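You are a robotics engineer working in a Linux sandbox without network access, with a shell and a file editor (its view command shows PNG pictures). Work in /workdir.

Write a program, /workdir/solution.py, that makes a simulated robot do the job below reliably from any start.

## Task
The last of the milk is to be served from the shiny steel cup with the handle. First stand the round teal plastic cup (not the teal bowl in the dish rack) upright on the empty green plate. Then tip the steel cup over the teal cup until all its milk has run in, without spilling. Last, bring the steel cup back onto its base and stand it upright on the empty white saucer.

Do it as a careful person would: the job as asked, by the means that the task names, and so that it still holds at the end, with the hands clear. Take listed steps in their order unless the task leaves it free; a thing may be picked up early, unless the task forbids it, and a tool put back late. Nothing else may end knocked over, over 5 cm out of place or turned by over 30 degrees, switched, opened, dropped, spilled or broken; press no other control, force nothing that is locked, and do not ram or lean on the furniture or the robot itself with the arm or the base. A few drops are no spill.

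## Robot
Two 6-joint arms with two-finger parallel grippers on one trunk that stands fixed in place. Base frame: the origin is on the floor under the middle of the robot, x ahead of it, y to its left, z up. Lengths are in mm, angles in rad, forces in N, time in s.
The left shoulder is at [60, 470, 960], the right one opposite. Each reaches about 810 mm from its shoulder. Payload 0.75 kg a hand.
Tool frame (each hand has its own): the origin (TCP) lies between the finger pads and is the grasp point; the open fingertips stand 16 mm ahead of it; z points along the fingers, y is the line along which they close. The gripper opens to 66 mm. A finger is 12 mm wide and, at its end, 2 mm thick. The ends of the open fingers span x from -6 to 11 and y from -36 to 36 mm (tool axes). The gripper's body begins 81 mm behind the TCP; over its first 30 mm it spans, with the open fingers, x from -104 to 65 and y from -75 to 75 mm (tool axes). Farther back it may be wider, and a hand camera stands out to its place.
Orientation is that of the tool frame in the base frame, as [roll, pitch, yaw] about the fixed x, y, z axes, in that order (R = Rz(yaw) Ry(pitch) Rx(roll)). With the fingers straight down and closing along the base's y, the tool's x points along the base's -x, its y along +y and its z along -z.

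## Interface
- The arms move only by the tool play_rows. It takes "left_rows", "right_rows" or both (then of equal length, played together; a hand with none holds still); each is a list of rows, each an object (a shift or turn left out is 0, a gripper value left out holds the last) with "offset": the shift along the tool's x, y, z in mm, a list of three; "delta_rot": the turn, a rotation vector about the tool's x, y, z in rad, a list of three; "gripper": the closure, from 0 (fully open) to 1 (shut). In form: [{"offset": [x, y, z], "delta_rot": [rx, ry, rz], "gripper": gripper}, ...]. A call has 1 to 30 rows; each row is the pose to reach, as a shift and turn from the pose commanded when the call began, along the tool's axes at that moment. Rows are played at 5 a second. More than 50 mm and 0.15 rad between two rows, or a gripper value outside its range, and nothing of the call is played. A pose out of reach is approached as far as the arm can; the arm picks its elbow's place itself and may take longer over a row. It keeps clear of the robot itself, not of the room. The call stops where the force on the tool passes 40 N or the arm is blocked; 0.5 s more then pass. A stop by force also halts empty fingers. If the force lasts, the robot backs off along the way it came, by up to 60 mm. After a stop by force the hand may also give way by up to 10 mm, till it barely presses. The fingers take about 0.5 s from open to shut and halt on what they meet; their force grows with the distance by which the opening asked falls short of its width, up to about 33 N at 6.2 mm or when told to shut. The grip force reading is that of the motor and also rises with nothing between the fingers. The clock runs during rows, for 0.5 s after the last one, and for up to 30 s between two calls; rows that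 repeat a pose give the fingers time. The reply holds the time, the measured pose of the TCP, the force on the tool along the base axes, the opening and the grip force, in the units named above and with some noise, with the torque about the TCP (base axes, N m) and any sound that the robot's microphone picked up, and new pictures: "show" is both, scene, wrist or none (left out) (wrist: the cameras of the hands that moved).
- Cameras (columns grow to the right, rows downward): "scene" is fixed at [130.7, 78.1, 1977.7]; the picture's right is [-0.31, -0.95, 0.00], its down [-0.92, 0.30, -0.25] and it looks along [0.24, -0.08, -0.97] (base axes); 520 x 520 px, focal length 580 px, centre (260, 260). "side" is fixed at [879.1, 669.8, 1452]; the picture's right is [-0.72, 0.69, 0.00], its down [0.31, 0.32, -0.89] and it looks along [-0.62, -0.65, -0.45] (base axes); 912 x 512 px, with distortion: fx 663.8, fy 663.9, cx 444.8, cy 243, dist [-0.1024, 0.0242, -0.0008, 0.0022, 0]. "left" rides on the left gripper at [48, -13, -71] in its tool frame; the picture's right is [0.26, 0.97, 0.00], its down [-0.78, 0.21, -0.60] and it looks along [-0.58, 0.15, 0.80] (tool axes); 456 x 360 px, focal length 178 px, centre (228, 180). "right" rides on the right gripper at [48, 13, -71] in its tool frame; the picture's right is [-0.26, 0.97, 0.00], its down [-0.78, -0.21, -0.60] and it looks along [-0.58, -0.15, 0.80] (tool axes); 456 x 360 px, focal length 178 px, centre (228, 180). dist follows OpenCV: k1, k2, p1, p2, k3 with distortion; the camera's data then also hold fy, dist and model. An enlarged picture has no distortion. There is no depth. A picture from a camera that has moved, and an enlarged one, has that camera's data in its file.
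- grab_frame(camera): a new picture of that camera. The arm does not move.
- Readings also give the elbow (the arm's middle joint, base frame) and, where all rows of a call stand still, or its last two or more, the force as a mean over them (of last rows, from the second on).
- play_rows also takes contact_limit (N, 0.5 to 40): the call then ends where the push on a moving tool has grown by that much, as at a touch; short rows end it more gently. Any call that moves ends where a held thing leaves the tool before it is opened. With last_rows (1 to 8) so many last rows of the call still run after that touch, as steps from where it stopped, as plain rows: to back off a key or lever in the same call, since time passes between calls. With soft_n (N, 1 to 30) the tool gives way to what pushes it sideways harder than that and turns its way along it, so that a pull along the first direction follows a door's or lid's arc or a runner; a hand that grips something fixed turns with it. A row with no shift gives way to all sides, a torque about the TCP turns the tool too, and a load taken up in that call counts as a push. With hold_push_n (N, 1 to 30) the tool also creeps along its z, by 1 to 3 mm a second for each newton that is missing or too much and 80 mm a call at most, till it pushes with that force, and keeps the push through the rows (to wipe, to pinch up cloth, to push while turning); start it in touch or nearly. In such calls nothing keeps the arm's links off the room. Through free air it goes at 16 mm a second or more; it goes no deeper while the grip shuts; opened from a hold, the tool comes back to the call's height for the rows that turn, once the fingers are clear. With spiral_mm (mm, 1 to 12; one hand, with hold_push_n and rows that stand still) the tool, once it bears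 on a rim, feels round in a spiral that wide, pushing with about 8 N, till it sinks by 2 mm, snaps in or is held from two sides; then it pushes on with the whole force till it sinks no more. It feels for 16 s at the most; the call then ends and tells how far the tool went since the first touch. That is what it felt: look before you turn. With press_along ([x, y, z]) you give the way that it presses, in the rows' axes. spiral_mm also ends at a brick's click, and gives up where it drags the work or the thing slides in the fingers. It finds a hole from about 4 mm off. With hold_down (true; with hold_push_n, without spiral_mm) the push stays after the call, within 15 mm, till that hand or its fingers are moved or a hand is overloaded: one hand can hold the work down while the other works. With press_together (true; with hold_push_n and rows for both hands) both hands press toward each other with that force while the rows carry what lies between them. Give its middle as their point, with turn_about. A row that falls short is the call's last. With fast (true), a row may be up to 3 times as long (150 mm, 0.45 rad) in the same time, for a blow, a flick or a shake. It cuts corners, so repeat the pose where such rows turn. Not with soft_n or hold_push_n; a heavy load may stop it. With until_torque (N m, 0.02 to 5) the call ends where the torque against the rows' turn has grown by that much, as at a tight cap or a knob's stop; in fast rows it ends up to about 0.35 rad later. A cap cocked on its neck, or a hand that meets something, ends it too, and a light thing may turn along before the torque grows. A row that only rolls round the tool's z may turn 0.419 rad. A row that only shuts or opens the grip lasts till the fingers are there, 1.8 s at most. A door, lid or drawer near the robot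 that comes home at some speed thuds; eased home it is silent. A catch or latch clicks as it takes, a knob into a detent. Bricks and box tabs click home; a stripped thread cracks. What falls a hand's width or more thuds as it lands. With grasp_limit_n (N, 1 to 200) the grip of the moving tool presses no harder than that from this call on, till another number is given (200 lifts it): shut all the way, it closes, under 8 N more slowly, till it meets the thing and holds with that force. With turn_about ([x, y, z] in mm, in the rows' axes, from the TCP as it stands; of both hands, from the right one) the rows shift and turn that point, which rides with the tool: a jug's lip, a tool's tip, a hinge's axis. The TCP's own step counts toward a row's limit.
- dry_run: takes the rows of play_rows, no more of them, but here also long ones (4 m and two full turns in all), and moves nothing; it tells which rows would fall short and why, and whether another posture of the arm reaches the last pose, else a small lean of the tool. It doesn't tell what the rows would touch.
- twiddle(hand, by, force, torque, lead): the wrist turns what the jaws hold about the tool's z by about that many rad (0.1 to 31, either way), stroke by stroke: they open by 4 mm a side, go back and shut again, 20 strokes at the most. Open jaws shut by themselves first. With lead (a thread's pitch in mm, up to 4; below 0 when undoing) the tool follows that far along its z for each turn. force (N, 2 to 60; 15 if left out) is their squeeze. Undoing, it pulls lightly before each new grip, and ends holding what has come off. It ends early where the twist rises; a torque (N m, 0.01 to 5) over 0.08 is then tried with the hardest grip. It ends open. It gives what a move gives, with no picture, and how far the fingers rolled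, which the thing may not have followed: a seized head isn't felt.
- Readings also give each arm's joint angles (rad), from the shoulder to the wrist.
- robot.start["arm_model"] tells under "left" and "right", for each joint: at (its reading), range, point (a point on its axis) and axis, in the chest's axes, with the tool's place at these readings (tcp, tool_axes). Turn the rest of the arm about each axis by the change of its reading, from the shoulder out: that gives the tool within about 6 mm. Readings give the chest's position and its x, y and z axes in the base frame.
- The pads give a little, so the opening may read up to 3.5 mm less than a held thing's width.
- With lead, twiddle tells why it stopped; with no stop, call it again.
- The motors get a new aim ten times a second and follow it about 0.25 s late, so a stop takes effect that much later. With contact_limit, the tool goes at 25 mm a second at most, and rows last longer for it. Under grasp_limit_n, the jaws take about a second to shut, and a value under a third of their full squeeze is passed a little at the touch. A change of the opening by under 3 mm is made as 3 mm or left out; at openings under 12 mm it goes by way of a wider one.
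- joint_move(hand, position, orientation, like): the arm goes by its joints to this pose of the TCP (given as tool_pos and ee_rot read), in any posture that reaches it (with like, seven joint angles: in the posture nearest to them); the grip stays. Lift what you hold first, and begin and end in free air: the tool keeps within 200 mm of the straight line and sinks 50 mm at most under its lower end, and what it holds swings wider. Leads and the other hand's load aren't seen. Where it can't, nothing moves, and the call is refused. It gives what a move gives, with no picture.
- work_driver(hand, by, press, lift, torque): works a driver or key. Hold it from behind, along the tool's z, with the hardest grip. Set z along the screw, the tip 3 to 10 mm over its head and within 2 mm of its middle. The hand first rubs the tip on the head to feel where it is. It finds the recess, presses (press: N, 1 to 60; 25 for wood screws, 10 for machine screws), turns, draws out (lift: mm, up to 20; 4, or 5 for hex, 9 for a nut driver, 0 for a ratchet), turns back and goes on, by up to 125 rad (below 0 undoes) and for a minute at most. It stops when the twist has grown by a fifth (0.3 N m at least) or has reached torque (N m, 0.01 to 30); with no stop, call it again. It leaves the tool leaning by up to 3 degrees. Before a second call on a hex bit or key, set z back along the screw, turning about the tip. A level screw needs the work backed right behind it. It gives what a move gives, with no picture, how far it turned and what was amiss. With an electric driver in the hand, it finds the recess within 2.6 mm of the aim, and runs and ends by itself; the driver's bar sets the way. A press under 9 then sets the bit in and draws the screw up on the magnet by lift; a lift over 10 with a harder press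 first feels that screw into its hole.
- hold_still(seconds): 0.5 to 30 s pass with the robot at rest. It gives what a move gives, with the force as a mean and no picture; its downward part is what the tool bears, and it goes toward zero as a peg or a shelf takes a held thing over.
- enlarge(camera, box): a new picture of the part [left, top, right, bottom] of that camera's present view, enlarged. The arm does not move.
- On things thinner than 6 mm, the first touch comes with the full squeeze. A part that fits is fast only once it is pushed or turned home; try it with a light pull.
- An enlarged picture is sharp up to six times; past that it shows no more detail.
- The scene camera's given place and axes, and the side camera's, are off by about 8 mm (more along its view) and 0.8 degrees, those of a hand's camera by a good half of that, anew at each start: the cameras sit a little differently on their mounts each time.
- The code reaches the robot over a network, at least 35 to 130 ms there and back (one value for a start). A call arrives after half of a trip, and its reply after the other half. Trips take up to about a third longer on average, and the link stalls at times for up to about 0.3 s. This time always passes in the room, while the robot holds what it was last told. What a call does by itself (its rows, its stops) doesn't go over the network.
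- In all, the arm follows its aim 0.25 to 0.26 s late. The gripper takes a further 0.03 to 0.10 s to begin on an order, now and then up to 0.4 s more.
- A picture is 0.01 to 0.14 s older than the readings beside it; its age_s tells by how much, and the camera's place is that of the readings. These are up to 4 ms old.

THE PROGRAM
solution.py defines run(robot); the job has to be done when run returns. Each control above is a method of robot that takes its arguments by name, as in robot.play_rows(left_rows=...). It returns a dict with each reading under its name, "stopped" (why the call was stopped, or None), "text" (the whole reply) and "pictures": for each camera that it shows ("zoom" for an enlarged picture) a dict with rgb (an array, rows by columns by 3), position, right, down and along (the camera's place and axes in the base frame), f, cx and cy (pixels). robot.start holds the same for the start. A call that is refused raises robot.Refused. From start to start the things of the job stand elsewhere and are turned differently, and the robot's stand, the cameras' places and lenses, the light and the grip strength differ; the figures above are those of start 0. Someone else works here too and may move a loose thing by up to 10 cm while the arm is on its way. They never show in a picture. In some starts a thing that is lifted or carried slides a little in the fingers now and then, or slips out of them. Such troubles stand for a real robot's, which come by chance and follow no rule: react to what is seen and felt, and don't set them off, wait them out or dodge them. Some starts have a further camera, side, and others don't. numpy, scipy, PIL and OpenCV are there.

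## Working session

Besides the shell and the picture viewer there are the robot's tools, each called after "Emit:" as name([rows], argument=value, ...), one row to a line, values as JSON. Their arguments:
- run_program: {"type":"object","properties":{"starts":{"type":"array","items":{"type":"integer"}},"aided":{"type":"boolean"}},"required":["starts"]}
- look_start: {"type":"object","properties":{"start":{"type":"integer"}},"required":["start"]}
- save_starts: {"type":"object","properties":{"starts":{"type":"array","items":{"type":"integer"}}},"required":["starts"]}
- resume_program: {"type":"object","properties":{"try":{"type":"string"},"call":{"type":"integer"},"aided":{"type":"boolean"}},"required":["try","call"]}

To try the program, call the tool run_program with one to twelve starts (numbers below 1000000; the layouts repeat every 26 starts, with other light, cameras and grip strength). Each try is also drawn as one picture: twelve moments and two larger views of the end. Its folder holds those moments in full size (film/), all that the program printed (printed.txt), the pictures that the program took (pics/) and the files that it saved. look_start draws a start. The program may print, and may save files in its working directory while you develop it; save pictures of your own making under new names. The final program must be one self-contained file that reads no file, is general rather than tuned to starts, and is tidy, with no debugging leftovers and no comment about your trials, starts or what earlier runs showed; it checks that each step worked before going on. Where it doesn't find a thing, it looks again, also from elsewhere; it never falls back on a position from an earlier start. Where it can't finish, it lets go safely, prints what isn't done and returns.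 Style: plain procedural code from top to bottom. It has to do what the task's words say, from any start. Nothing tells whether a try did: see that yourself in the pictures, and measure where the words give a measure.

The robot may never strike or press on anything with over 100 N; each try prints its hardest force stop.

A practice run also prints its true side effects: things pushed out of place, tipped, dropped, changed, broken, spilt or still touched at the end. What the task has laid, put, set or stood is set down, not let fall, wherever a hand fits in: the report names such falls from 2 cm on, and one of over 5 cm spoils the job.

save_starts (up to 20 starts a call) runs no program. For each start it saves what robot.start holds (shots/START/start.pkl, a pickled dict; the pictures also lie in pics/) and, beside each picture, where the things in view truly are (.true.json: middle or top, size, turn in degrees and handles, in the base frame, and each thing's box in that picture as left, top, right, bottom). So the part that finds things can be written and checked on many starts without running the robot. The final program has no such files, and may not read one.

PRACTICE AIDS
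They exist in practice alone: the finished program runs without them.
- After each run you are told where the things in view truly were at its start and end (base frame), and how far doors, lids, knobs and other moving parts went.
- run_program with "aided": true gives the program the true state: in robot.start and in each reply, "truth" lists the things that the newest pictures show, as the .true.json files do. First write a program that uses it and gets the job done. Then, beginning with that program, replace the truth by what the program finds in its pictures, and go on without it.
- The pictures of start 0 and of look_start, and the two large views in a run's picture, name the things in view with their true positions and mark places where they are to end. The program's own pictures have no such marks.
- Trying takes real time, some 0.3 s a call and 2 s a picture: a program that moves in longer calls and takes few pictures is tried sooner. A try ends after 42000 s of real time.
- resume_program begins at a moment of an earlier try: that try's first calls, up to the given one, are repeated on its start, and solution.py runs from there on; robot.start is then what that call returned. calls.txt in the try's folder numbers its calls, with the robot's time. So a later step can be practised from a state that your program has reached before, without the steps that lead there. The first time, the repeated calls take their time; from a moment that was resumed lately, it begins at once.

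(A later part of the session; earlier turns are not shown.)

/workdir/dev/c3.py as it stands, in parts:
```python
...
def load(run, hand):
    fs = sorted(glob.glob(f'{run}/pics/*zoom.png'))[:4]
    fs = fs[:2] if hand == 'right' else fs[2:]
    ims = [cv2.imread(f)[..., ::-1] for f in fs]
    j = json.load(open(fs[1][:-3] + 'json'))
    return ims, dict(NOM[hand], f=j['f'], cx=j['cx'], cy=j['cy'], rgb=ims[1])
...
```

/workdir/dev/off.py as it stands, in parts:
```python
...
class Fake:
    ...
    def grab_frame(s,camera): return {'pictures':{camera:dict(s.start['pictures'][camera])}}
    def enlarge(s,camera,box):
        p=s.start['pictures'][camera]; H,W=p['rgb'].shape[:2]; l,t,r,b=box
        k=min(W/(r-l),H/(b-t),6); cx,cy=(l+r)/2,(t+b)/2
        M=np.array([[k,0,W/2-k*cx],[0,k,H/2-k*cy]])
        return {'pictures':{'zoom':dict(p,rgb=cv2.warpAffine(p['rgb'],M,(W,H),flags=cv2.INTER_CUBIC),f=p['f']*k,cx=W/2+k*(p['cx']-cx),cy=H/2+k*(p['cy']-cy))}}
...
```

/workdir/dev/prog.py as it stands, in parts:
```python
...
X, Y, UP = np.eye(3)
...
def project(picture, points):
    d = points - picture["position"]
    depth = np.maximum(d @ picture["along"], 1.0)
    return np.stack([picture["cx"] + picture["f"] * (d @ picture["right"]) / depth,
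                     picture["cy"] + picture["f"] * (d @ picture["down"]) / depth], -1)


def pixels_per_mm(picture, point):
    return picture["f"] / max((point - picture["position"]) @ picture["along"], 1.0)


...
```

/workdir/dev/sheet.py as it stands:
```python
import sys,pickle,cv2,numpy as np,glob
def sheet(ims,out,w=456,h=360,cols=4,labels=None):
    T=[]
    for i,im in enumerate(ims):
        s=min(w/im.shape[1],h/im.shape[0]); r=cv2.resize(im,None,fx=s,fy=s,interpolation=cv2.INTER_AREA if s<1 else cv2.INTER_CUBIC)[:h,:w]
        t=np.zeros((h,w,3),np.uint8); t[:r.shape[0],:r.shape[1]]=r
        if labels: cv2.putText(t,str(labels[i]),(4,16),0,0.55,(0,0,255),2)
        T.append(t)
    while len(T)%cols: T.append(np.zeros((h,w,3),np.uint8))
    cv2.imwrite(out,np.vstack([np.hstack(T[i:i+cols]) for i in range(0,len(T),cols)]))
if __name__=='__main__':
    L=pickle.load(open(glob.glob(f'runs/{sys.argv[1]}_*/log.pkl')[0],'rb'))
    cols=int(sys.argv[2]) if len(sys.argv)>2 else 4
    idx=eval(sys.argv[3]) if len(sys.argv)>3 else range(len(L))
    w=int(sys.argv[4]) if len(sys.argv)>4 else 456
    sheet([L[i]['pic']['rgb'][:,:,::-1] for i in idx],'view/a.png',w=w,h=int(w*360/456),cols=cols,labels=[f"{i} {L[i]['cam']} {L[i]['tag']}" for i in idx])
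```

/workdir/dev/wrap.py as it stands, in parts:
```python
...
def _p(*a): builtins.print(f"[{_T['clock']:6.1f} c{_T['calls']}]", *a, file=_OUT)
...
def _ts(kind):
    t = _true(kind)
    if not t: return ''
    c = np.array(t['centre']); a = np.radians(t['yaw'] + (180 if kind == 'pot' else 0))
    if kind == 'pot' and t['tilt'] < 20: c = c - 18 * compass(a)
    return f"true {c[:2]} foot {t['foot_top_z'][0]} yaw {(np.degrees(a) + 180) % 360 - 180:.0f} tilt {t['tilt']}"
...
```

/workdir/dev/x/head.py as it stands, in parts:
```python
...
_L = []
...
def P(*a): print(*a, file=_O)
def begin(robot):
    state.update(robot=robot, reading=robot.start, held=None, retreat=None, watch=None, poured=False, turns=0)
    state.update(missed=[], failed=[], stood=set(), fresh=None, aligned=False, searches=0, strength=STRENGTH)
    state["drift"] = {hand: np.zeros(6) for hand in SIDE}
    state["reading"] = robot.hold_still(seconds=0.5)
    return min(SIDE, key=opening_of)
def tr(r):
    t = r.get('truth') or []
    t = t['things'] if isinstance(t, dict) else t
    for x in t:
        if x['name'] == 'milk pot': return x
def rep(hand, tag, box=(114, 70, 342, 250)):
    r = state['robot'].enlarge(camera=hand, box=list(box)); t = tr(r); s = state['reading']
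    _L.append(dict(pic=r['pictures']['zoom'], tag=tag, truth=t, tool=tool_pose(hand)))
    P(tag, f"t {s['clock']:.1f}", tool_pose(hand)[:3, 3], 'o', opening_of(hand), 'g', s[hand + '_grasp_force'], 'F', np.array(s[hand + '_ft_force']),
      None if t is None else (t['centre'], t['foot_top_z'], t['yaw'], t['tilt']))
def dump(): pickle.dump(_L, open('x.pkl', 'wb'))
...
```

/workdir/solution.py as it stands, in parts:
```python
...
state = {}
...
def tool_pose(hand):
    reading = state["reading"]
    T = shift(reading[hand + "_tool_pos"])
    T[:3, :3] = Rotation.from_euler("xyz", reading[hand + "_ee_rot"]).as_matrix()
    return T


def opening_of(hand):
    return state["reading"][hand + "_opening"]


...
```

View /workdir/view/a.png

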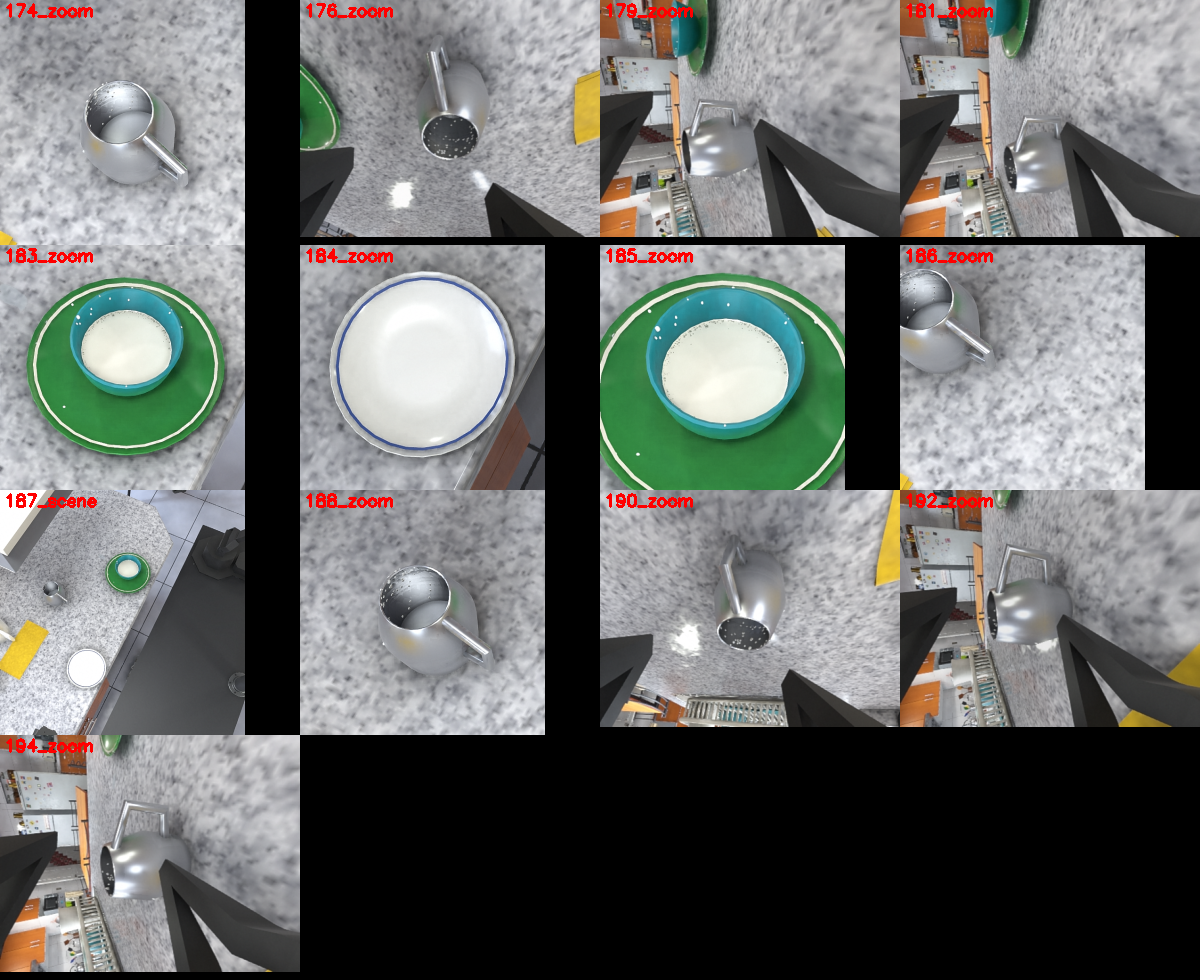

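Emit:
run_program(starts=[52020,52024,52025,52022,52012,52016,52017,52018,52023,52002,52014,52008])

```text
start 52020: the program ran to its end; ended at 997 s after 709 calls; force stops 0; side effects: milk pot tipped; spilled 41 ml or g; something was spilt; picture: runs/061_start52020/film.png
truly, at the start (base frame, mm): plastic cup middle [567.0, -185.0, 925.0], turned -131.0 degrees; bread plate middle [345.0, -194.0, 911.0], turned -105.0 degrees; milk pot middle [554.0, 61.0, 942.0], turned -115.0 degrees; saucer middle [329.0, 118.0, 911.0], turned -151.0 degrees; pestle middle [620.0, 580.0, 970.0], turned -90.0 degrees; strawberry middle [625.0, 414.0, 917.0], turned -91.0 degrees; fruit dish middle [640.0, 410.0, 921.0], turned -90.0 degrees
truly, at the end (base frame, mm): plastic cup middle [347.0, -192.0, 934.0], turned -115.0 degrees; bread plate middle [345.0, -194.0, 911.0], turned -105.0 degrees; milk pot middle [483.0, 24.0, 946.0], turned 53.0 degrees; saucer middle [329.0, 118.0, 911.0], turned -151.0 degrees; pestle middle [620.0, 580.0, 970.0], turned -90.0 degrees; strawberry middle [625.0, 414.0, 917.0], turned -91.0 degrees; fruit dish middle [640.0, 410.0, 921.0], turned -90.0 degrees; wiping cloth middle [564.0, 250.0, 901.0], its own corners [[516.0, 351.0, 901.0], [514.0, 153.0, 901.0], [519.0, 150.0, 903.0], [517.0, 349.0, 904.0]], 53% lying open; strawberry middle [657.0, 410.0, 920.0], turned -90.0 degrees
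truly, parts that move: blender dial turns from 0 (shut) to 120 (open) degrees: 0 at the start, 0 to 0 on the way, 0 at the end
Trying again, because the steel cup is not where it was
Trying again, because the steel cup has slid in the fingers
Trying again, because the steel cup is not to be seen standing on the counter
Trying again, because the steel cup is not to be seen standing on the counter
Trying again, because the steel cup is not where it was
Trying again, because the steel cup is not to be seen standing on the counter
Trying again, because the steel cup is not where it was
Trying again, because the steel cup is not to be seen standing on the counter
Trying again, because the steel cup is not where it was
Trying again, because the steel cup is not where it was
Trying again, because the steel cup is not to be seen standing on the counter
Trying again, because the steel cup is not where it was
Trying again, because the steel cup is not where it was
Not done: the milk is not poured; the steel cup does not stand on the saucer

start 52024: the program ran to its end; ended at 295 s after 195 calls; force stops 0; side effects: none; picture: runs/061_start52024/film.png
truly, at the start (base frame, mm): plastic cup middle [597.0, -23.0, 925.0], turned 28.0 degrees; bread plate middle [386.0, -52.0, 911.0], turned -101.0 degrees; milk pot middle [585.0, 190.0, 942.0], turned -161.0 degrees; saucer middle [315.0, 226.0, 911.0], turned -23.0 degrees
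truly, at the end (base frame, mm): plastic cup middle [387.0, -52.0, 934.0], turned 75.0 degrees; bread plate middle [386.0, -52.0, 911.0], turned -101.0 degrees; milk pot middle [304.0, 232.0, 951.0], turned -42.0 degrees; saucer middle [315.0, 226.0, 911.0], turned -23.0 degrees; wiping cloth middle [564.0, 400.0, 901.0], its own corners [[516.0, 501.0, 901.0], [514.0, 303.0, 901.0], [519.0, 300.0, 903.0], [517.0, 499.0, 904.0]], 53% lying open; strawberry middle [625.0, 564.0, 917.0], turned -91.0 degrees; fruit dish middle [640.0, 560.0, 921.0], turned -90.0 degrees; milk jug middle [657.0, 390.0, 960.0], turned 0.0 degrees; strawberry middle [657.0, 560.0, 920.0], turned -90.0 degrees
Done: the milk is in the teal cup on the green plate, and the steel cup stands on the saucer.

start 52025: the program ran to its end; ended at 399 s after 271 calls; force stops 0; side effects: none; picture: runs/061_start52025/film.png
truly, at the start (base frame, mm): plastic cup middle [651.0, -190.0, 925.0], turned 169.0 degrees; bread plate middle [371.0, -252.0, 911.0], turned -7.0 degrees; milk pot middle [547.0, 36.0, 942.0], turned 150.0 degrees; saucer middle [366.0, 210.0, 911.0], turned 103.0 degrees; pestle middle [620.0, 580.0, 970.0], turned -90.0 degrees; balm tin middle [445.0, -84.0, 1589.0], turned -90.0 degrees; strawberry middle [625.0, 414.0, 917.0], turned -91.0 degrees; balm tin middle [485.0, -133.0, 1589.0], turned -90.0 degrees; fruit dish middle [640.0, 410.0, 921.0], turned -90.0 degrees
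truly, at the end (base frame, mm): plastic cup middle [374.0, -256.0, 934.0], turned 180.0 degrees; bread plate middle [371.0, -252.0, 911.0], turned -7.0 degrees; milk pot middle [351.0, 207.0, 951.0], turned -11.0 degrees; saucer middle [366.0, 210.0, 911.0], turned 103.0 degrees; pestle middle [620.0, 580.0, 970.0], turned -90.0 degrees; strawberry middle [625.0, 414.0, 917.0], turned -91.0 degrees; fruit dish middle [640.0, 410.0, 921.0], turned -90.0 degrees; wiping cloth middle [564.0, 250.0, 901.0], its own corners [[516.0, 351.0, 901.0], [514.0, 153.0, 901.0], [519.0, 150.0, 903.0], [517.0, 349.0, 904.0]], 53% lying open; strawberry middle [657.0, 410.0, 920.0], turned -90.0 degrees
truly, parts that move: blender dial turns from 0 (shut) to 120 (open) degrees: 0 at the start, 0 to 0 on the way, 0 at the end
Trying again, because the right arm does not reach the white saucer
Done: the milk is in the teal cup on the green plate, and the steel cup stands on the saucer.

start 52022: the program ran to its end; ended at 350 s after 228 calls; force stops 0; side effects: none; picture: runs/061_start52022/film.png
truly, at the start (base frame, mm): plastic cup middle [642.0, -126.0, 925.0], turned -164.0 degrees; bread plate middle [440.0, -105.0, 911.0], turned 30.0 degrees; milk pot middle [597.0, 123.0, 942.0], turned -127.0 degrees; saucer middle [327.0, 133.0, 911.0], turned 171.0 degrees; wiping cloth middle [564.0, 350.0, 901.0], its own corners [[516.0, 451.0, 901.0], [514.0, 253.0, 901.0], [519.0, 250.0, 903.0], [517.0, 449.0, 904.0]], 53% lying open; strawberry middle [625.0, 514.0, 917.0], turned -91.0 degrees; fruit dish middle [640.0, 510.0, 921.0], turned -90.0 degrees; pestle middle [620.0, 680.0, 970.0], turned -90.0 degrees; strawberry middle [657.0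, 510.0, 920.0], turned -90.0 degrees; milk jug middle [657.0, 340.0, 960.0], turned 0.0 degrees
truly, at the end (base frame, mm): plastic cup middle [443.0, -105.0, 934.0], turned -145.0 degrees; bread plate middle [440.0, -105.0, 911.0], turned 30.0 degrees; milk pot middle [310.0, 121.0, 951.0], turned 8.0 degrees; saucer middle [327.0, 132.0, 911.0], turned 172.0 degrees; wiping cloth middle [564.0, 350.0, 901.0], its own corners [[516.0, 451.0, 901.0], [514.0, 253.0, 901.0], [519.0, 250.0, 903.0], [517.0, 449.0, 904.0]], 53% lying open; strawberry middle [625.0, 514.0, 917.0], turned -91.0 degrees; fruit dish middle [640.0, 510.0, 921.0], turned -90.0 degrees; pestle middle [620.0, 680.0, 970.0], turned -90.0 degrees; strawberry middle [657.0, 510.0, 920.0], turned -90.0 degrees; milk jug middle [657.0, 340.0, 960.0], turned 0.0 degrees
truly, parts that move: blender dial turns from 0 (shut) to 120 (open) degrees: 0 at the start, 0 to 0 on the way, 0 at the end
Trying again, because the looks at the steel cup do not agree
Trying again, because the steel cup is not seen upright in the middle of the white saucer
Done: the milk is in the teal cup on the green plate, and the steel cup stands on the saucer.

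start 52012: the program ran to its end; ended at 281 s after 190 calls; force stops 0; side effects: none; picture: runs/061_start52012/film.png
truly, at the start (base frame, mm): plastic cup middle [598.0, -138.0, 925.0], turned -163.0 degrees; bread plate middle [354.0, -82.0, 911.0], turned 108.0 degrees; milk pot middle [513.0, 103.0, 942.0], turned 162.0 degrees; saucer middle [307.0, 143.0, 911.0], turned -10.0 degrees; wiping cloth middle [564.0, 300.0, 901.0], its own corners [[516.0, 401.0, 901.0], [514.0, 203.0, 901.0], [519.0, 200.0, 903.0], [517.0, 399.0, 904.0]], 53% lying open; strawberry middle [625.0, 464.0, 917.0], turned -91.0 degrees; pestle middle [620.0, 630.0, 970.0], turned -90.0 degrees; fruit dish middle [640.0, 460.0, 921.0], turned -90.0 degrees; strawberry middle [657.0, 460.0, 920.0], turned -90.0 degrees
truly, at the end (base frame, mm): plastic cup middle [354.0, -78.0, 934.0], turned -143.0 degrees; bread plate middle [354.0, -82.0, 911.0], turned 108.0 degrees; milk pot middle [305.0, 157.0, 951.0], turned -78.0 degrees; saucer middle [307.0, 143.0, 911.0], turned -9.0 degrees; wiping cloth middle [564.0, 300.0, 901.0], its own corners [[516.0, 401.0, 901.0], [514.0, 203.0, 901.0], [519.0, 200.0, 903.0], [517.0, 399.0, 904.0]], 53% lying open; strawberry middle [625.0, 464.0, 917.0], turned -91.0 degrees; pestle middle [620.0, 630.0, 970.0], turned -90.0 degrees; fruit dish middle [640.0, 460.0, 921.0], turned -90.0 degrees; strawberry middle [657.0, 460.0, 920.0], turned -90.0 degrees
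truly, parts that move: blender dial turns from 0 (shut) to 120 (open) degrees: 0 at the start, 0 to 0 on the way, 0 at the end
Done: the milk is in the teal cup on the green plate, and the steel cup stands on the saucer.

start 52016: the program ran to its end; ended at 280 s after 193 calls; force stops 0; side effects: none; picture: runs/061_start52016/film.png
truly, at the start (base frame, mm): plastic cup middle [630.0, -390.0, 925.0], turned -14.0 degrees; bread plate middle [365.0, -331.0, 911.0], turned -134.0 degrees; milk pot middle [624.0, -140.0, 942.0], turned 167.0 degrees; saucer middle [337.0, 54.0, 911.0], turned -50.0 degrees; pestle middle [620.0, 480.0, 970.0], turned -90.0 degrees; dried chilli middle [560.0, 630.0, 906.0], turned -90.0 degrees; dried chilli middle [595.0, 629.0, 904.0], turned -80.0 degrees
truly, at the end (base frame, mm): plastic cup middle [373.0, -344.0, 934.0], turned 6.0 degrees; bread plate middle [365.0, -331.0, 911.0], turned -134.0 degrees; milk pot middle [349.0, 41.0, 951.0], turned 125.0 degrees; saucer middle [337.0, 54.0, 911.0], turned -51.0 degrees; pestle middle [620.0, 480.0, 970.0], turned -90.0 degrees; dried chilli middle [560.0, 630.0, 906.0], turned -90.0 degrees; dried chilli middle [595.0, 629.0, 904.0], turned -80.0 degrees; fruit dish middle [640.0, 310.0, 921.0], turned -90.0 degrees
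Trying again, because the teal cup is not seen upright in the middle of the green plate
Done: the milk is in the teal cup on the green plate, and the steel cup stands on the saucer.

start 52017: the program ran to its end; ended at 271 s after 178 calls; force stops 0; side effects: none; picture: runs/061_start52017/film.png
truly, at the start (base frame, mm): plastic cup middle [614.0, -181.0, 925.0], turned -131.0 degrees; bread plate middle [346.0, -210.0, 911.0], turned 61.0 degrees; milk pot middle [592.0, -13.0, 942.0], turned -6.0 degrees; saucer middle [320.0, 173.0, 911.0], turned -90.0 degrees; pestle middle [620.0, 580.0, 970.0], turned -90.0 degrees; strawberry middle [625.0, 413.0, 917.0], turned -91.0 degrees; fruit dish middle [640.0, 410.0, 921.0], turned -90.0 degrees; wiping cloth middle [564.0, 250.0, 901.0], its own corners [[516.0, 351.0, 901.0], [514.0, 152.0, 901.0], [519.0, 150.0, 903.0], [517.0, 349.0, 904.0]], 53% lying open
truly, at the end (base frame, mm): plastic cup middle [351.0, -215.0, 934.0], turned -107.0 degrees; bread plate middle [346.0, -210.0, 911.0], turned 61.0 degrees; milk pot middle [304.0, 167.0, 951.0], turned 28.0 degrees; saucer middle [320.0, 173.0, 911.0], turned -90.0 degrees; pestle middle [620.0, 580.0, 970.0], turned -90.0 degrees; strawberry middle [625.0, 413.0, 917.0], turned -91.0 degrees; fruit dish middle [640.0, 410.0, 921.0], turned -90.0 degrees; wiping cloth middle [564.0, 250.0, 901.0], its own corners [[516.0, 351.0, 901.0], [514.0, 152.0, 901.0], [519.0, 150.0, 903.0], [517.0, 349.0, 904.0]], 53% lying open; strawberry middle [657.0, 410.0, 920.0], turned -90.0 degrees
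Trying again, because the teal cup is not where it was
Done: the milk is in the teal cup on the green plate, and the steel cup stands on the saucer.

start 52018: the program ran to its end; ended at 291 s after 191 calls; force stops 0; side effects: none; picture: runs/061_start52018/film.png
truly, at the start (base frame, mm): plastic cup middle [597.0, -234.0, 925.0], turned -13.0 degrees; bread plate middle [371.0, -68.0, 911.0], turned -12.0 degrees; milk pot middle [607.0, 130.0, 942.0], turned 41.0 degrees; saucer middle [368.0, 294.0, 911.0], turned 12.0 degrees
truly, at the end (base frame, mm): plastic cup middle [374.0, -64.0, 934.0], turned 34.0 degrees; bread plate middle [371.0, -68.0, 911.0], turned -12.0 degrees; milk pot middle [354.0, 291.0, 951.0], turned -6.0 degrees; saucer middle [368.0, 294.0, 911.0], turned 13.0 degrees; wiping cloth middle [564.0, 350.0, 901.0], its own corners [[516.0, 451.0, 901.0], [514.0, 253.0, 901.0], [519.0, 250.0, 903.0], [517.0, 449.0, 904.0]], 53% lying open; strawberry middle [625.0, 514.0, 917.0], turned -91.0 degrees; fruit dish middle [640.0, 510.0, 921.0], turned -90.0 degrees; strawberry middle [657.0, 510.0, 920.0], turned -90.0 degrees; pestle middle [620.0, 680.0, 970.0], turned -90.0 degrees; milk jug middle [657.0, 340.0, 960.0], turned 0.0 degrees
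truly, parts that move: blender dial turns from 0 (shut) to 120 (open) degrees: 0 at the start, 0 to 0 on the way, 0 at the end
Trying again, because the teal cup is not where it was
Done: the milk is in the teal cup on the green plate, and the steel cup stands on the saucer.

start 52023: the program ran to its end; ended at 225 s after 158 calls; force stops 0; side effects: none; picture: runs/061_start52023/film.png
truly, at the start (base frame, mm): plastic cup middle [607.0, -231.0, 925.0], turned -178.0 degrees; bread plate middle [398.0, -133.0, 911.0], turned -3.0 degrees; milk pot middle [587.0, 43.0, 942.0], turned -1.0 degrees; saucer middle [356.0, 215.0, 911.0], turned 172.0 degrees; wiping cloth middle [614.0, 300.0, 901.0], its own corners [[566.0, 401.0, 901.0], [564.0, 203.0, 901.0], [569.0, 200.0, 903.0], [567.0, 399.0, 904.0]], 53% lying open; strawberry middle [675.0, 464.0, 917.0], turned -91.0 degrees; pestle middle [670.0, 630.0, 970.0], turned -90.0 degrees
truly, at the end (base frame, mm): plastic cup middle [405.0, -124.0, 934.0], turned -151.0 degrees; bread plate middle [398.0, -133.0, 911.0], turned -3.0 degrees; milk pot middle [341.0, 216.0, 951.0], turned -14.0 degrees; saucer middle [356.0, 215.0, 911.0], turned 172.0 degrees; wiping cloth middle [614.0, 300.0, 901.0], its own corners [[566.0, 401.0, 901.0], [564.0, 203.0, 901.0], [569.0, 200.0, 903.0], [567.0, 399.0, 904.0]], 53% lying open
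Done: the milk is in the teal cup on the green plate, and the steel cup stands on the saucer.

start 52002: the program ran to its end; ended at 307 s after 205 calls; force stops 0; side effects: none; picture: runs/061_start52002/film.png
truly, at the start (base frame, mm): plastic cup middle [613.0, -105.0, 925.0], turned 4.0 degrees; bread plate middle [434.0, -158.0, 911.0], turned 86.0 degrees; milk pot middle [582.0, 72.0, 942.0], turned 153.0 degrees; saucer middle [335.0, 157.0, 911.0], turned -21.0 degrees; wiping cloth middle [564.0, 350.0, 901.0], its own corners [[516.0, 451.0, 901.0], [514.0, 252.0, 901.0], [519.0, 250.0, 903.0], [517.0, 449.0, 904.0]], 53% lying open; strawberry middle [625.0, 513.0, 917.0], turned -91.0 degrees; fruit dish middle [640.0, 510.0, 921.0], turned -90.0 degrees; pestle middle [620.0, 680.0, 970.0], turned -90.0 degrees
truly, at the end (base frame, mm): plastic cup middle [435.0, -158.0, 934.0], turned 17.0 degrees; bread plate middle [434.0, -158.0, 911.0], turned 86.0 degrees; milk pot middle [343.0, 146.0, 951.0], turned 121.0 degrees; saucer middle [335.0, 157.0, 911.0], turned -21.0 degrees; wiping cloth middle [564.0, 350.0, 901.0], its own corners [[516.0, 451.0, 901.0], [514.0, 252.0, 901.0], [519.0, 250.0, 903.0], [517.0, 449.0, 904.0]], 53% lying open; strawberry middle [625.0, 513.0, 917.0], turned -91.0 degrees; fruit dish middle [640.0, 510.0, 921.0], turned -90.0 degrees; strawberry middle [657.0, 510.0, 920.0], turned -90.0 degrees; pestle middle [620.0, 680.0, 970.0], turned -90.0 degrees; milk jug middle [657.0, 340.0, 960.0], turned 0.0 degrees
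Trying again, because the steel cup is not where it was
Done: the milk is in the teal cup on the green plate, and the steel cup stands on the saucer.

start 52014: the program ran to its end; ended at 237 s after 167 calls; force stops 0; side effects: none; picture: runs/061_start52014/film.png
truly, at the start (base frame, mm): plastic cup middle [536.0, -124.0, 925.0], turned 157.0 degrees; bread plate middle [351.0, -10.0, 911.0], turned -84.0 degrees; milk pot middle [546.0, 83.0, 942.0], turned -113.0 degrees; saucer middle [341.0, 324.0, 911.0], turned 177.0 degrees; balm tin middle [445.0, 116.0, 1589.0], turned -90.0 degrees; balm tin middle [485.0, 67.0, 1589.0], turned -90.0 degrees
truly, at the end (base frame, mm): plastic cup middle [353.0, -6.0, 934.0], turned -166.0 degrees; bread plate middle [351.0, -10.0, 911.0], turned -84.0 degrees; milk pot middle [329.0, 327.0, 951.0], turned -43.0 degrees; saucer middle [341.0, 324.0, 911.0], turned 177.0 degrees; wiping cloth middle [564.0, 450.0, 901.0], its own corners [[516.0, 551.0, 901.0], [514.0, 353.0, 901.0], [519.0, 350.0, 903.0], [517.0, 549.0, 904.0]], 53% lying open; milk jug middle [657.0, 440.0, 960.0], turned 0.0 degrees; strawberry middle [625.0, 614.0, 917.0], turned -91.0 degrees; fruit dish middle [640.0, 610.0, 921.0], turned -90.0 degrees
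Done: the milk is in the teal cup on the green plate, and the steel cup stands on the saucer.

start 52008: the program ran to its end; ended at 330 s after 220 calls; force stops 0; side effects: none; picture: runs/061_start52008/film.png
truly, at the start (base frame, mm): plastic cup middle [682.0, -318.0, 925.0], turned 34.0 degrees; bread plate middle [364.0, -290.0, 911.0], turned 15.0 degrees; milk pot middle [628.0, -122.0, 942.0], turned -144.0 degrees; saucer middle [406.0, 96.0, 911.0], turned -107.0 degrees; pestle middle [620.0, 480.0, 970.0], turned -90.0 degrees; dried chilli middle [560.0, 630.0, 906.0], turned -90.0 degrees; dried chilli middle [595.0, 629.0, 904.0], turned -80.0 degrees
truly, at the end (base frame, mm): plastic cup middle [370.0, -290.0, 934.0], turned 62.0 degrees; bread plate middle [364.0, -290.0, 911.0], turned 15.0 degrees; milk pot middle [366.0, 148.0, 951.0], turned 10.0 degrees; saucer middle [380.0, 148.0, 911.0], turned -109.0 degrees; pestle middle [620.0, 480.0, 970.0], turned -90.0 degrees; dried chilli middle [560.0, 630.0, 906.0], turned -90.0 degrees; dried chilli middle [595.0, 629.0, 904.0], turned -80.0 degrees; strawberry middle [625.0, 313.0, 917.0], turned -91.0 degrees
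truly, parts that move: blender dial turns from 0 (shut) to 120 (open) degrees: 0 at the start, 0 to 0 on the way, 0 at the end
Done: the milk is in the teal cup on the green plate, and the steel cup stands on the saucer.
```

View /workdir/runs/061_start52020/film.png

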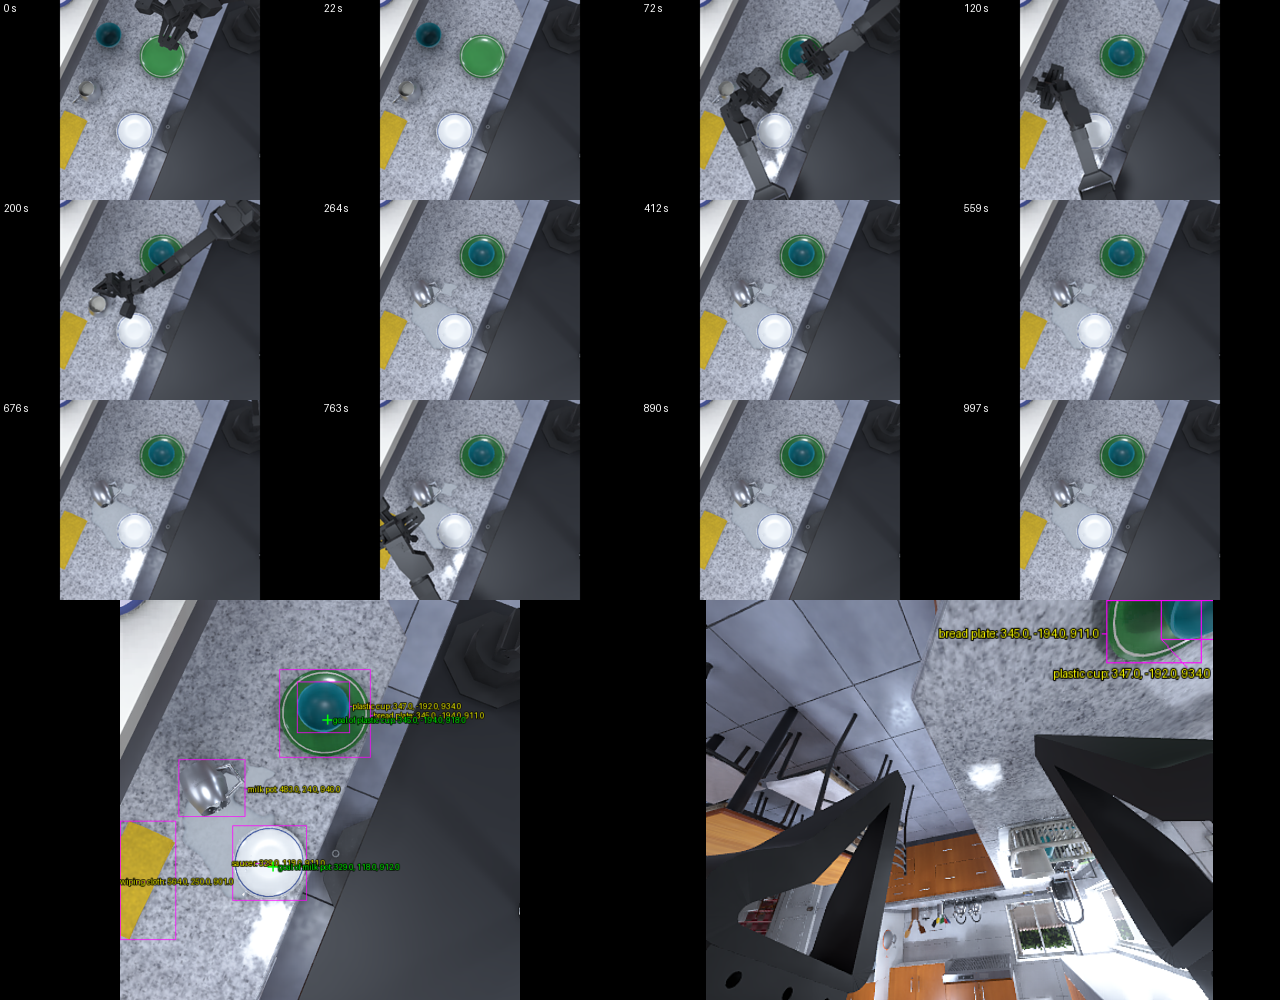

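```bash
cd /workdir; sed -n 60,200p runs/061_start52020/calls.txt | awk '{printf "%s:%s:%s ", $1,$2,substr($4,1,1)}'; echo; ls runs/061_start52020/pics | grep png | head -70 | tr '\n' ' ' | sed 's/_zoom.png//g'; cat dev/x/head.py | head -40
```

```text
60:86.6:e 61:87.1:e 62:94.2:p 63:94.3:e 64:97.9:p 65:98.0:e 66:104.0:p 67:104.1:e 68:104.5:e 69:104.9:e 70:105.3:e 71:112.3:p 72:112.4:e 73:116.0:p 74:116.0:e 75:118.1:p 76:119.5:p 77:119.6:e 78:121.4:p 79:122.9:p 80:124.1:p 81:129.7:p 82:135.3:p 83:136.9:p 84:137.7:p 85:138.5:p 86:139.3:p 87:140.1:p 88:140.9:p 89:141.7:p 90:142.5:p 91:143.7:p 92:146.5:p 93:147.7:p 94:152.7:p 95:152.8:e 96:153.2:e 97:153.6:e 98:153.9:e 99:159.2:p 100:159.2:e 101:165.0:p 102:165.1:e 103:169.1:p 104:170.5:p 105:170.6:e 106:171.9:p 107:171.9:e 108:173.2:p 109:174.0:p 110:174.1:e 111:175.2:p 112:176.2:p 113:176.3:e 114:178.2:p 115:179.6:p 116:180.8:p 117:182.6:p 118:184.2:p 119:185.8:p 120:187.4:p 121:189.0:p 122:190.9:p 123:192.5:p 124:194.1:p 125:195.7:p 126:197.3:p 127:198.9:p 128:200.3:p 129:204.1:p 130:205.1:p 131:207.6:p 132:209.1:p 133:210.7:p 134:212.3:p 135:216.1:p 136:217.9:p 137:219.1:p 138:219.9:p 139:220.7:p 140:221.5:p 141:222.3:p 142:223.1:p 143:223.9:p 144:224.7:p 145:225.4:p 146:226.2:p 147:227.0:p 148:227.8:p 149:228.6:p 150:229.4:p 151:230.2:p 152:231.0:p 153:231.8:p 154:232.6:p 155:233.4:p 156:234.2:p 157:235.0:p 158:236.4:p 159:238.2:p 160:239.4:p 161:240.4:p 162:241.1:p 163:242.0:p 164:242.7:p 165:243.5:p 166:244.3:p 167:246.3:p 168:247.3:p 169:248.5:p 170:249.7:p 171:251.1:p 172:252.9:p 173:254.1:p 174:255.7:p 175:257.9:p 176:262.9:p 177:263.0:e 178:263.4:e 179:263.9:e 180:264.2:e 181:264.5:g 182:265.3:e 183:265.5:e 184:265.9:e 185:266.3:e 186:270.3:p 187:270.4:g 188:270.9:e 189:271.4:e 190:272.2:e 191:272.6:e 192:276.7:p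 193:280.4:p 194:280.4:g 195:281.0:e 196:281.8:e 197:282.6:e 198:283.4:e 199:287.4:p 200:291.0:p 
000_left.png 000_right.png 000_scene.png 000_side.png 002 005 007 009 010_scene.png 011 013 016 017_scene.png 018 019_scene.png 020 021_scene.png 022 025 027 031 048 049 052 053 065 069 070 071 073 076 078 081 082 083 084 087 089 093 114 115 116 117 120 122 126 128 131 134 206 207 208 209 210_scene.png 211 212 213 214 216_left.png 217 218 219 220 224_left.png 225 226 227 228 231_right.png 232 
# ======================= experiment =======================
import pickle
np.set_printoptions(precision=1, suppress=True, linewidth=200)
_L = []
_O = open('out.txt', 'w', buffering=1)
def P(*a): print(*a, file=_O)
def begin(robot):
    state.update(robot=robot, reading=robot.start, held=None, retreat=None, watch=None, poured=False, turns=0)
    state.update(missed=[], failed=[], stood=set(), fresh=None, aligned=False, searches=0, strength=STRENGTH)
    state["drift"] = {hand: np.zeros(6) for hand in SIDE}
    state["reading"] = robot.hold_still(seconds=0.5)
    return min(SIDE, key=opening_of)
def tr(r):
    t = r.get('truth') or []
    t = t['things'] if isinstance(t, dict) else t
    for x in t:
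        if x['name'] == 'milk pot': return x
def rep(hand, tag, box=(114, 70, 342, 250)):
    r = state['robot'].enlarge(camera=hand, box=list(box)); t = tr(r); s = state['reading']
    _L.append(dict(pic=r['pictures']['zoom'], tag=tag, truth=t, tool=tool_pose(hand)))
    P(tag, f"t {s['clock']:.1f}", tool_pose(hand)[:3, 3], 'o', opening_of(hand), 'g', s[hand + '_grasp_force'], 'F', np.array(s[hand + '_ft_force']),
      None if t is None else (t['centre'], t['foot_top_z'], t['yaw'], t['tilt']))
def dump(): pickle.dump(_L, open('x.pkl', 'wb'))
def fast(hand, tag, box=(114, 70, 342, 250)):
    r = state['robot'].enlarge(camera=hand, box=list(box)); t = tr(r)
    if hand + '_opening' in r: state['reading'] = r
    _L.append(dict(pic=r['pictures']['zoom'], tag=tag, truth=t, tool=tool_pose(hand)))
    P(tag, 't', r.get('clock'), 'z', round(tool_pose(hand)[2, 3], 1), 'o', r.get(hand + '_opening'), 'g', r.get(hand + '_grasp_force'),
      None if t is None else (t['centre'], t['foot_top_z'], t['yaw'], t['tilt']))
def boot(robot):
    begin(robot); world.clear()
    pics = {c: robot.grab_frame(camera=c)['pictures'][c] for c in ('left', 'right', 'scene')}
    state["lens"] = {hand: moved_camera(pics[hand], inv(tool_pose(hand))) for hand in SIDE}
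    state["lens"]["scene"] = pics["scene"]
    for hand in SIDE: calibrate(hand)
    state['aligned'] = True
    for kind in ("plate", "saucer", "cup", "pot"): find(kind)
def bar_grip(side, swing, pitch, zb, height=52.3):
    fingers = np.cos(pitch) * compass(side * (swing - np.pi / 2)) - np.sin(pitch) * UP
```

```bash
cd /workdir; export OMP_NUM_THREADS=1 PYTHONPATH=$PYTHONPATH:dev; cat dev/mk.sh; cat > dev/x/watch.py <<'E'

# ======================= close watch =======================
class _Enough(BaseException): pass
_play = play
def play(hand, rows, **o):
    try: _play(hand, rows, **o)
    finally:
        h = state['held']
        if h and h['side'] and h['aloft']: _T['watching'] = 12
        if _T.get('watching', 0) > 0:
            _T['watching'] -= 1
            r = state['robot'].enlarge(camera=hand, box=[114, 50, 342, 270])
            _LOG.append(dict(pic=r['pictures']['zoom'], cam=hand, kind=None, tag='c%d o%.1f' % (_T['calls'], opening_of(hand)), truth=_T['truth'], clock=_T['clock']))
            s = state['reading']
            _p(f"   W#{len(_LOG) - 1}", len(rows), tool_pose(hand)[:3, 3], 'o', opening_of(hand), 'g', s[hand + '_grasp_force'], 'Fz', s[hand + '_ft_force'][2], _ts('pot'))
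_clear = clear_hands
def clear_hands():
    had = bool(state['held']) and state['held']['side']
    _clear()
    if had and _STOP: raise _Enough()
_run2 = run
def run(robot):
    try: _run2(robot)
    except _Enough: pass
_STOP = True
E
dev/mk.sh 0 0; cat dev/x/watch.py >> solution.py; python3 -c "import ast;ast.parse(open('solution.py').read())"
```

```text
#!/bin/bash
# usage: mk.sh PEEK VERBOSE
cd /workdir
cat dev/p1.py dev/p2.py dev/p3.py > dev/prog.py
( cat dev/prog.py; echo; echo "_PEEK=${1:-0}; _VERBOSE=${2:-0}"; cat dev/wrap.py ) > solution.py
python3 -c "import ast;ast.parse(open('solution.py').read())"
```

Emit:
run_program(starts=[52020], aided=true)

```text
start 52020: the program ran to its end; ended at 308 s after 246 calls; force stops 0; side effects: none; picture: runs/062_start52020/film.png
truly, at the start (base frame, mm): plastic cup middle [567.0, -185.0, 925.0], turned -131.0 degrees; bread plate middle [345.0, -194.0, 911.0], turned -105.0 degrees; milk pot middle [554.0, 61.0, 942.0], turned -115.0 degrees; saucer middle [329.0, 118.0, 911.0], turned -151.0 degrees; pestle middle [620.0, 580.0, 970.0], turned -90.0 degrees; strawberry middle [625.0, 414.0, 917.0], turned -91.0 degrees; fruit dish middle [640.0, 410.0, 921.0], turned -90.0 degrees
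truly, at the end (base frame, mm): plastic cup middle [347.0, -194.0, 934.0], turned -118.0 degrees; bread plate middle [345.0, -194.0, 911.0], turned -105.0 degrees; milk pot middle [337.0, 107.0, 951.0], turned 112.0 degrees; saucer middle [329.0, 118.0, 911.0], turned -151.0 degrees; pestle middle [620.0, 580.0, 970.0], turned -90.0 degrees; strawberry middle [625.0, 414.0, 917.0], turned -91.0 degrees; fruit dish middle [640.0, 410.0, 921.0], turned -90.0 degrees; wiping cloth middle [564.0, 250.0, 901.0], its own corners [[516.0, 351.0, 901.0], [514.0, 153.0, 901.0], [519.0, 150.0, 903.0], [517.0, 349.0, 904.0]], 53% lying open; strawberry middle [657.0, 410.0, 920.0], turned -90.0 degrees; dried chilli middle [560.0, 730.0, 906.0], turned -90.0 degrees
truly, parts that move: blender dial turns from 0 (shut) to 120 (open) degrees: 0 at the start, 0 to 0 on the way, 0 at the end
Trying again, because the steel cup is not where it was
Done: the milk is in the teal cup on the green plate, and the steel cup stands on the saucer.
```

```bash
cd /workdir; cat > dev/x/look.py <<'E'

def run(robot):
    begin(robot); hand = 'right'
    rep(hand, 'own', (60, 30, 396, 330))
    for cam in ('side', 'scene'):
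        p = robot.grab_frame(camera=cam)['pictures'][cam]; p = dict(p, f=p.get('f', p.get('fx')))
        c = tool_pose(hand)[:3, 3] - 30 * UP
        uv = project(p, c); r = 140 * pixels_per_mm(p, c); H, W = p['rgb'].shape[:2]
        box = [int(np.clip(uv[0] - r, 0, W - 30)), int(np.clip(uv[1] - r, 0, H - 30)), int(np.clip(uv[0] + r, 30, W)), int(np.clip(uv[1] + r, 30, H))]
        z = robot.enlarge(camera=cam, box=box)
        _L.append(dict(pic=z['pictures']['zoom'], tag=cam, truth=tr(z), tool=tool_pose(hand)))
        P(cam, tr(z) and (tr(z)['centre'], tr(z)['foot_top_z'], tr(z)['yaw'], tr(z)['tilt']))
    P(np.round(tool_pose(hand), 2))
    dump()
E
cat dev/prog.py dev/x/head.py dev/x/look.py > solution.py; cat dev/x/v.py; grep "W#" runs/062_start52020/out.txt | head -20 | cut -c1-170
```

```text
import sys,pickle
from sheet import sheet
L=pickle.load(open(f'runs/{sys.argv[1]}/x.pkl','rb'))
idx=eval(sys.argv[2]) if len(sys.argv)>2 else range(len(L))
idx=[i for i in idx if i<len(L)]
cols=int(sys.argv[3]) if len(sys.argv)>3 else 5; w=int(sys.argv[4]) if len(sys.argv)>4 else 320
sheet([L[i]['pic']['rgb'][:,:,::-1] for i in idx],'view/a.png',w=w,h=int(w*360/456),cols=cols,labels=[f"{i} {L[i]['tag']}" for i in idx])
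[ 181.0 c121]    W#39 5 [492.8  34.3 972.8] o 5.0 g 33.5 Fz -9.8 true [470.3  84.4] foot 899.0 yaw -75 tilt 1
[ 182.7 c123]    W#40 5 [492.1  34.1 972.6] o 5.0 g 33.1 Fz -10.6 true [469.3  83.4] foot 900.0 yaw -75 tilt 0
[ 184.5 c125]    W#41 5 [492.2  34.3 973.6] o 5.0 g 32.8 Fz -13.0 true [469.3  83.4] foot 900.0 yaw -75 tilt 1
[ 186.2 c127]    W#42 5 [492.1  34.2 982.5] o 5.0 g 32.7 Fz -12.9 true [469.3  83.4] foot 909.0 yaw -75 tilt 0
[ 187.9 c129]    W#43 5 [491.5  33.6 989. ] o 5.0 g 33.4 Fz -14.3 true [468.3  83.4] foot 916.0 yaw -75 tilt 0
[ 189.5 c131]    W#44 5 [491.8  33.8 998.2] o 5.0 g 32.5 Fz -13.0 true [468.3  83.4] foot 925.0 yaw -75 tilt 0
[ 191.2 c133]    W#45 5 [ 491.9   33.9 1005.2] o 5.0 g 32.6 Fz -14.1 true [469.3  83.4] foot 932.0 yaw -75 tilt 0
[ 192.9 c135]    W#46 5 [ 492.2   34.7 1012. ] o 5.0 g 32.8 Fz -13.1 true [469.3  84.4] foot 939.0 yaw -75 tilt 0
[ 194.6 c137]    W#47 5 [ 492.4   34.8 1019.3] o 5.0 g 32.9 Fz -13.4 true [469.3  84.4] foot 946.0 yaw -75 tilt 1
[ 196.3 c139]    W#48 5 [ 492.9   34.1 1027.6] o 5.0 g 33.0 Fz -13.2 true [470.3  84.4] foot 954.0 yaw -75 tilt 1
[ 198.0 c141]    W#49 5 [ 492.2   33.5 1035.6] o 5.0 g 33.4 Fz -13.3 true [470.3  83.4] foot 962.0 yaw -75 tilt 1
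[ 201.8 c143]    W#50 16 [ 379.8 -170.9 1063.4] o 5.0 g 33.2 Fz -6.9 true [ 381.7 -116.4] foot 990.0 yaw -102 tilt 3
[ 204.3 c145]    W#51 9 [ 322.2 -271.5 1072.1] o 5.0 g 32.6 Fz -5.5 true [ 336.6 -218.7] foot 1001.0 yaw -115 tilt 2
[ 208.3 c147]    W#52 16 [ 343.4  -24.4 1102.9] o 66.0 g 0.1 Fz -8.5 true [ 336.6 -219.7] foot 1000.0 yaw -115 tilt 2
[ 213.9 c151]    W#55 18 [ 350.6 -245.7 1100.1] o 5.0 g 33.1 Fz -7.3 true [ 344. -238.] foot 988.0 yaw -99 tilt 42
[ 215.9 c155]    W#58 2 [ 349.8 -249.5 1091.4] o 5.0 g 32.8 Fz -2.4 true [ 342. -242.] foot 979.0 yaw -99 tilt 43
[ 218.6 c157]    W#59 10 [ 356.  -238.1 1083.6] o 5.0 g 33.2 Fz -5.8 true [ 348. -241.] foot 970.0 yaw -93 tilt 56
[ 220.5 c161]    W#62 1 [ 355.7 -239.5 1078.9] o 5.0 g 33.3 Fz -3.7 true [ 347. -243.] foot 965.0 yaw -92 tilt 57
[ 222.6 c163]    W#63 7 [ 358.3 -230.2 1073.5] o 5.0 g 33.4 Fz -6.3 true [ 350. -240.] foot 963.0 yaw -88 tilt 66
[ 224.8 c167]    W#66 3 [ 360.5 -219.3 1076.5] o 5.0 g 32.3 Fz -6.2 true [ 351. -232.] foot 967.0 yaw -84 tilt 68
```

Emit:
resume_program(try="061_start52020", call=130, aided=true)

```text
start 52020: the program ran to its end; ended at 207 s after 6 calls; force stops 0; side effects: milk pot tipped; milk pot is still touched; picture: runs/063_start52020/film.png
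truly, at the start (base frame, mm): plastic cup middle [567.0, -185.0, 925.0], turned -131.0 degrees; bread plate middle [345.0, -194.0, 911.0], turned -105.0 degrees; milk pot middle [554.0, 61.0, 942.0], turned -115.0 degrees; saucer middle [329.0, 118.0, 911.0], turned -151.0 degrees; pestle middle [620.0, 580.0, 970.0], turned -90.0 degrees; strawberry middle [625.0, 414.0, 917.0], turned -91.0 degrees; fruit dish middle [640.0, 410.0, 921.0], turned -90.0 degrees
truly, at the end (base frame, mm): plastic cup middle [347.0, -192.0, 934.0], turned -115.0 degrees; bread plate middle [345.0, -194.0, 911.0], turned -105.0 degrees; milk pot middle [402.0, -160.0, 1035.0], turned 39.0 degrees; saucer middle [329.0, 118.0, 911.0], turned -151.0 degrees; pestle middle [620.0, 580.0, 970.0], turned -90.0 degrees; strawberry middle [625.0, 414.0, 917.0], turned -91.0 degrees; fruit dish middle [640.0, 410.0, 921.0], turned -90.0 degrees; wiping cloth middle [564.0, 250.0, 901.0], its own corners [[516.0, 351.0, 901.0], [514.0, 153.0, 901.0], [519.0, 150.0, 903.0], [517.0, 349.0, 904.0]], 53% lying open; strawberry middle [657.0, 410.0, 920.0], turned -90.0 degrees
truly, parts that move: blender dial turns from 0 (shut) to 120 (open) degrees: 0 at the start, 0 to 0 on the way, 0 at the end
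```

Emit:
resume_program(try="061_start52020", call=157, aided=true)

```text
start 52020: the program ran to its end; ended at 237 s after 6 calls; force stops 0; side effects: milk pot tipped; milk pot is still touched; picture: runs/064_start52020/film.png
truly, at the start (base frame, mm): plastic cup middle [567.0, -185.0, 925.0], turned -131.0 degrees; bread plate middle [345.0, -194.0, 911.0], turned -105.0 degrees; milk pot middle [554.0, 61.0, 942.0], turned -115.0 degrees; saucer middle [329.0, 118.0, 911.0], turned -151.0 degrees; pestle middle [620.0, 580.0, 970.0], turned -90.0 degrees; strawberry middle [625.0, 414.0, 917.0], turned -91.0 degrees; fruit dish middle [640.0, 410.0, 921.0], turned -90.0 degrees
truly, at the end (base frame, mm): plastic cup middle [347.0, -192.0, 934.0], turned -115.0 degrees; bread plate middle [345.0, -194.0, 911.0], turned -105.0 degrees; milk pot middle [497.0, 16.0, 960.0], turned 63.0 degrees; saucer middle [329.0, 118.0, 911.0], turned -151.0 degrees; wiping cloth middle [564.0, 250.0, 901.0], its own corners [[516.0, 351.0, 901.0], [514.0, 153.0, 901.0], [519.0, 150.0, 903.0], [517.0, 349.0, 904.0]], 53% lying open; milk jug middle [657.0, 240.0, 960.0], turned 0.0 degrees; pestle middle [620.0, 580.0, 970.0], turned -90.0 degrees; strawberry middle [625.0, 414.0, 917.0], turned -91.0 degrees; fruit dish middle [640.0, 410.0, 921.0], turned -90.0 degrees; strawberry middle [657.0, 410.0, 920.0], turned -90.0 degrees
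```

```bash
cd /workdir; export OMP_NUM_THREADS=1 PYTHONPATH=$PYTHONPATH:dev; cat runs/063_start52020/out.txt runs/064_start52020/out.txt; cat > dev/x/vv.py <<'E'
import sys,pickle,glob
from sheet import sheet
ims=[];lab=[]
for r in sys.argv[3:]:
    for i,e in enumerate(pickle.load(open(glob.glob(f'runs/{r}*/x.pkl')[0],'rb'))): ims.append(e['pic']['rgb'][:,:,::-1]); lab.append(f"{r} {i} {e['tag']}")
w=int(sys.argv[2])
sheet(ims,'view/a.png',w=w,h=int(w*0.85),cols=int(sys.argv[1]),labels=lab)
E
python3 dev/x/vv.py 3 480 063 064
```

```text
own t 206.1 [ 378.1 -170.  1063. ] o 7.1 g 32.7 F [ 8.5 13.8 -6.8] ([402.0, -160.0, 1035.0], [956.0, 1114.0], 39.0, 54)
side ([402.0, -160.0, 1035.0], [956.0, 1114.0], 39.0, 54)
scene ([402.0, -160.0, 1035.0], [956.0, 1114.0], 39.0, 54)
[[  -0.    -0.3    0.9  378.1]
 [  -1.     0.2    0.  -170. ]
 [  -0.2   -0.9   -0.3 1063. ]
 [   0.     0.     0.     1. ]]
own t 236.2 [476.8  -3.7 988.3] o 6.5 g 33.2 F [-1.5  0.3  2.1] ([497.0, 16.0, 960.0], [882.0, 1038.0], 63.0, 59)
side ([497.0, 16.0, 960.0], [882.0, 1038.0], 63.0, 58)
scene ([497.0, 16.0, 960.0], [882.0, 1038.0], 63.0, 58)
[[  0.4  -0.3   0.8 476.8]
 [ -0.9   0.    0.4  -3.7]
 [ -0.2  -0.9  -0.3 988.3]
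 [  0.    0.    0.    1. ]]
```

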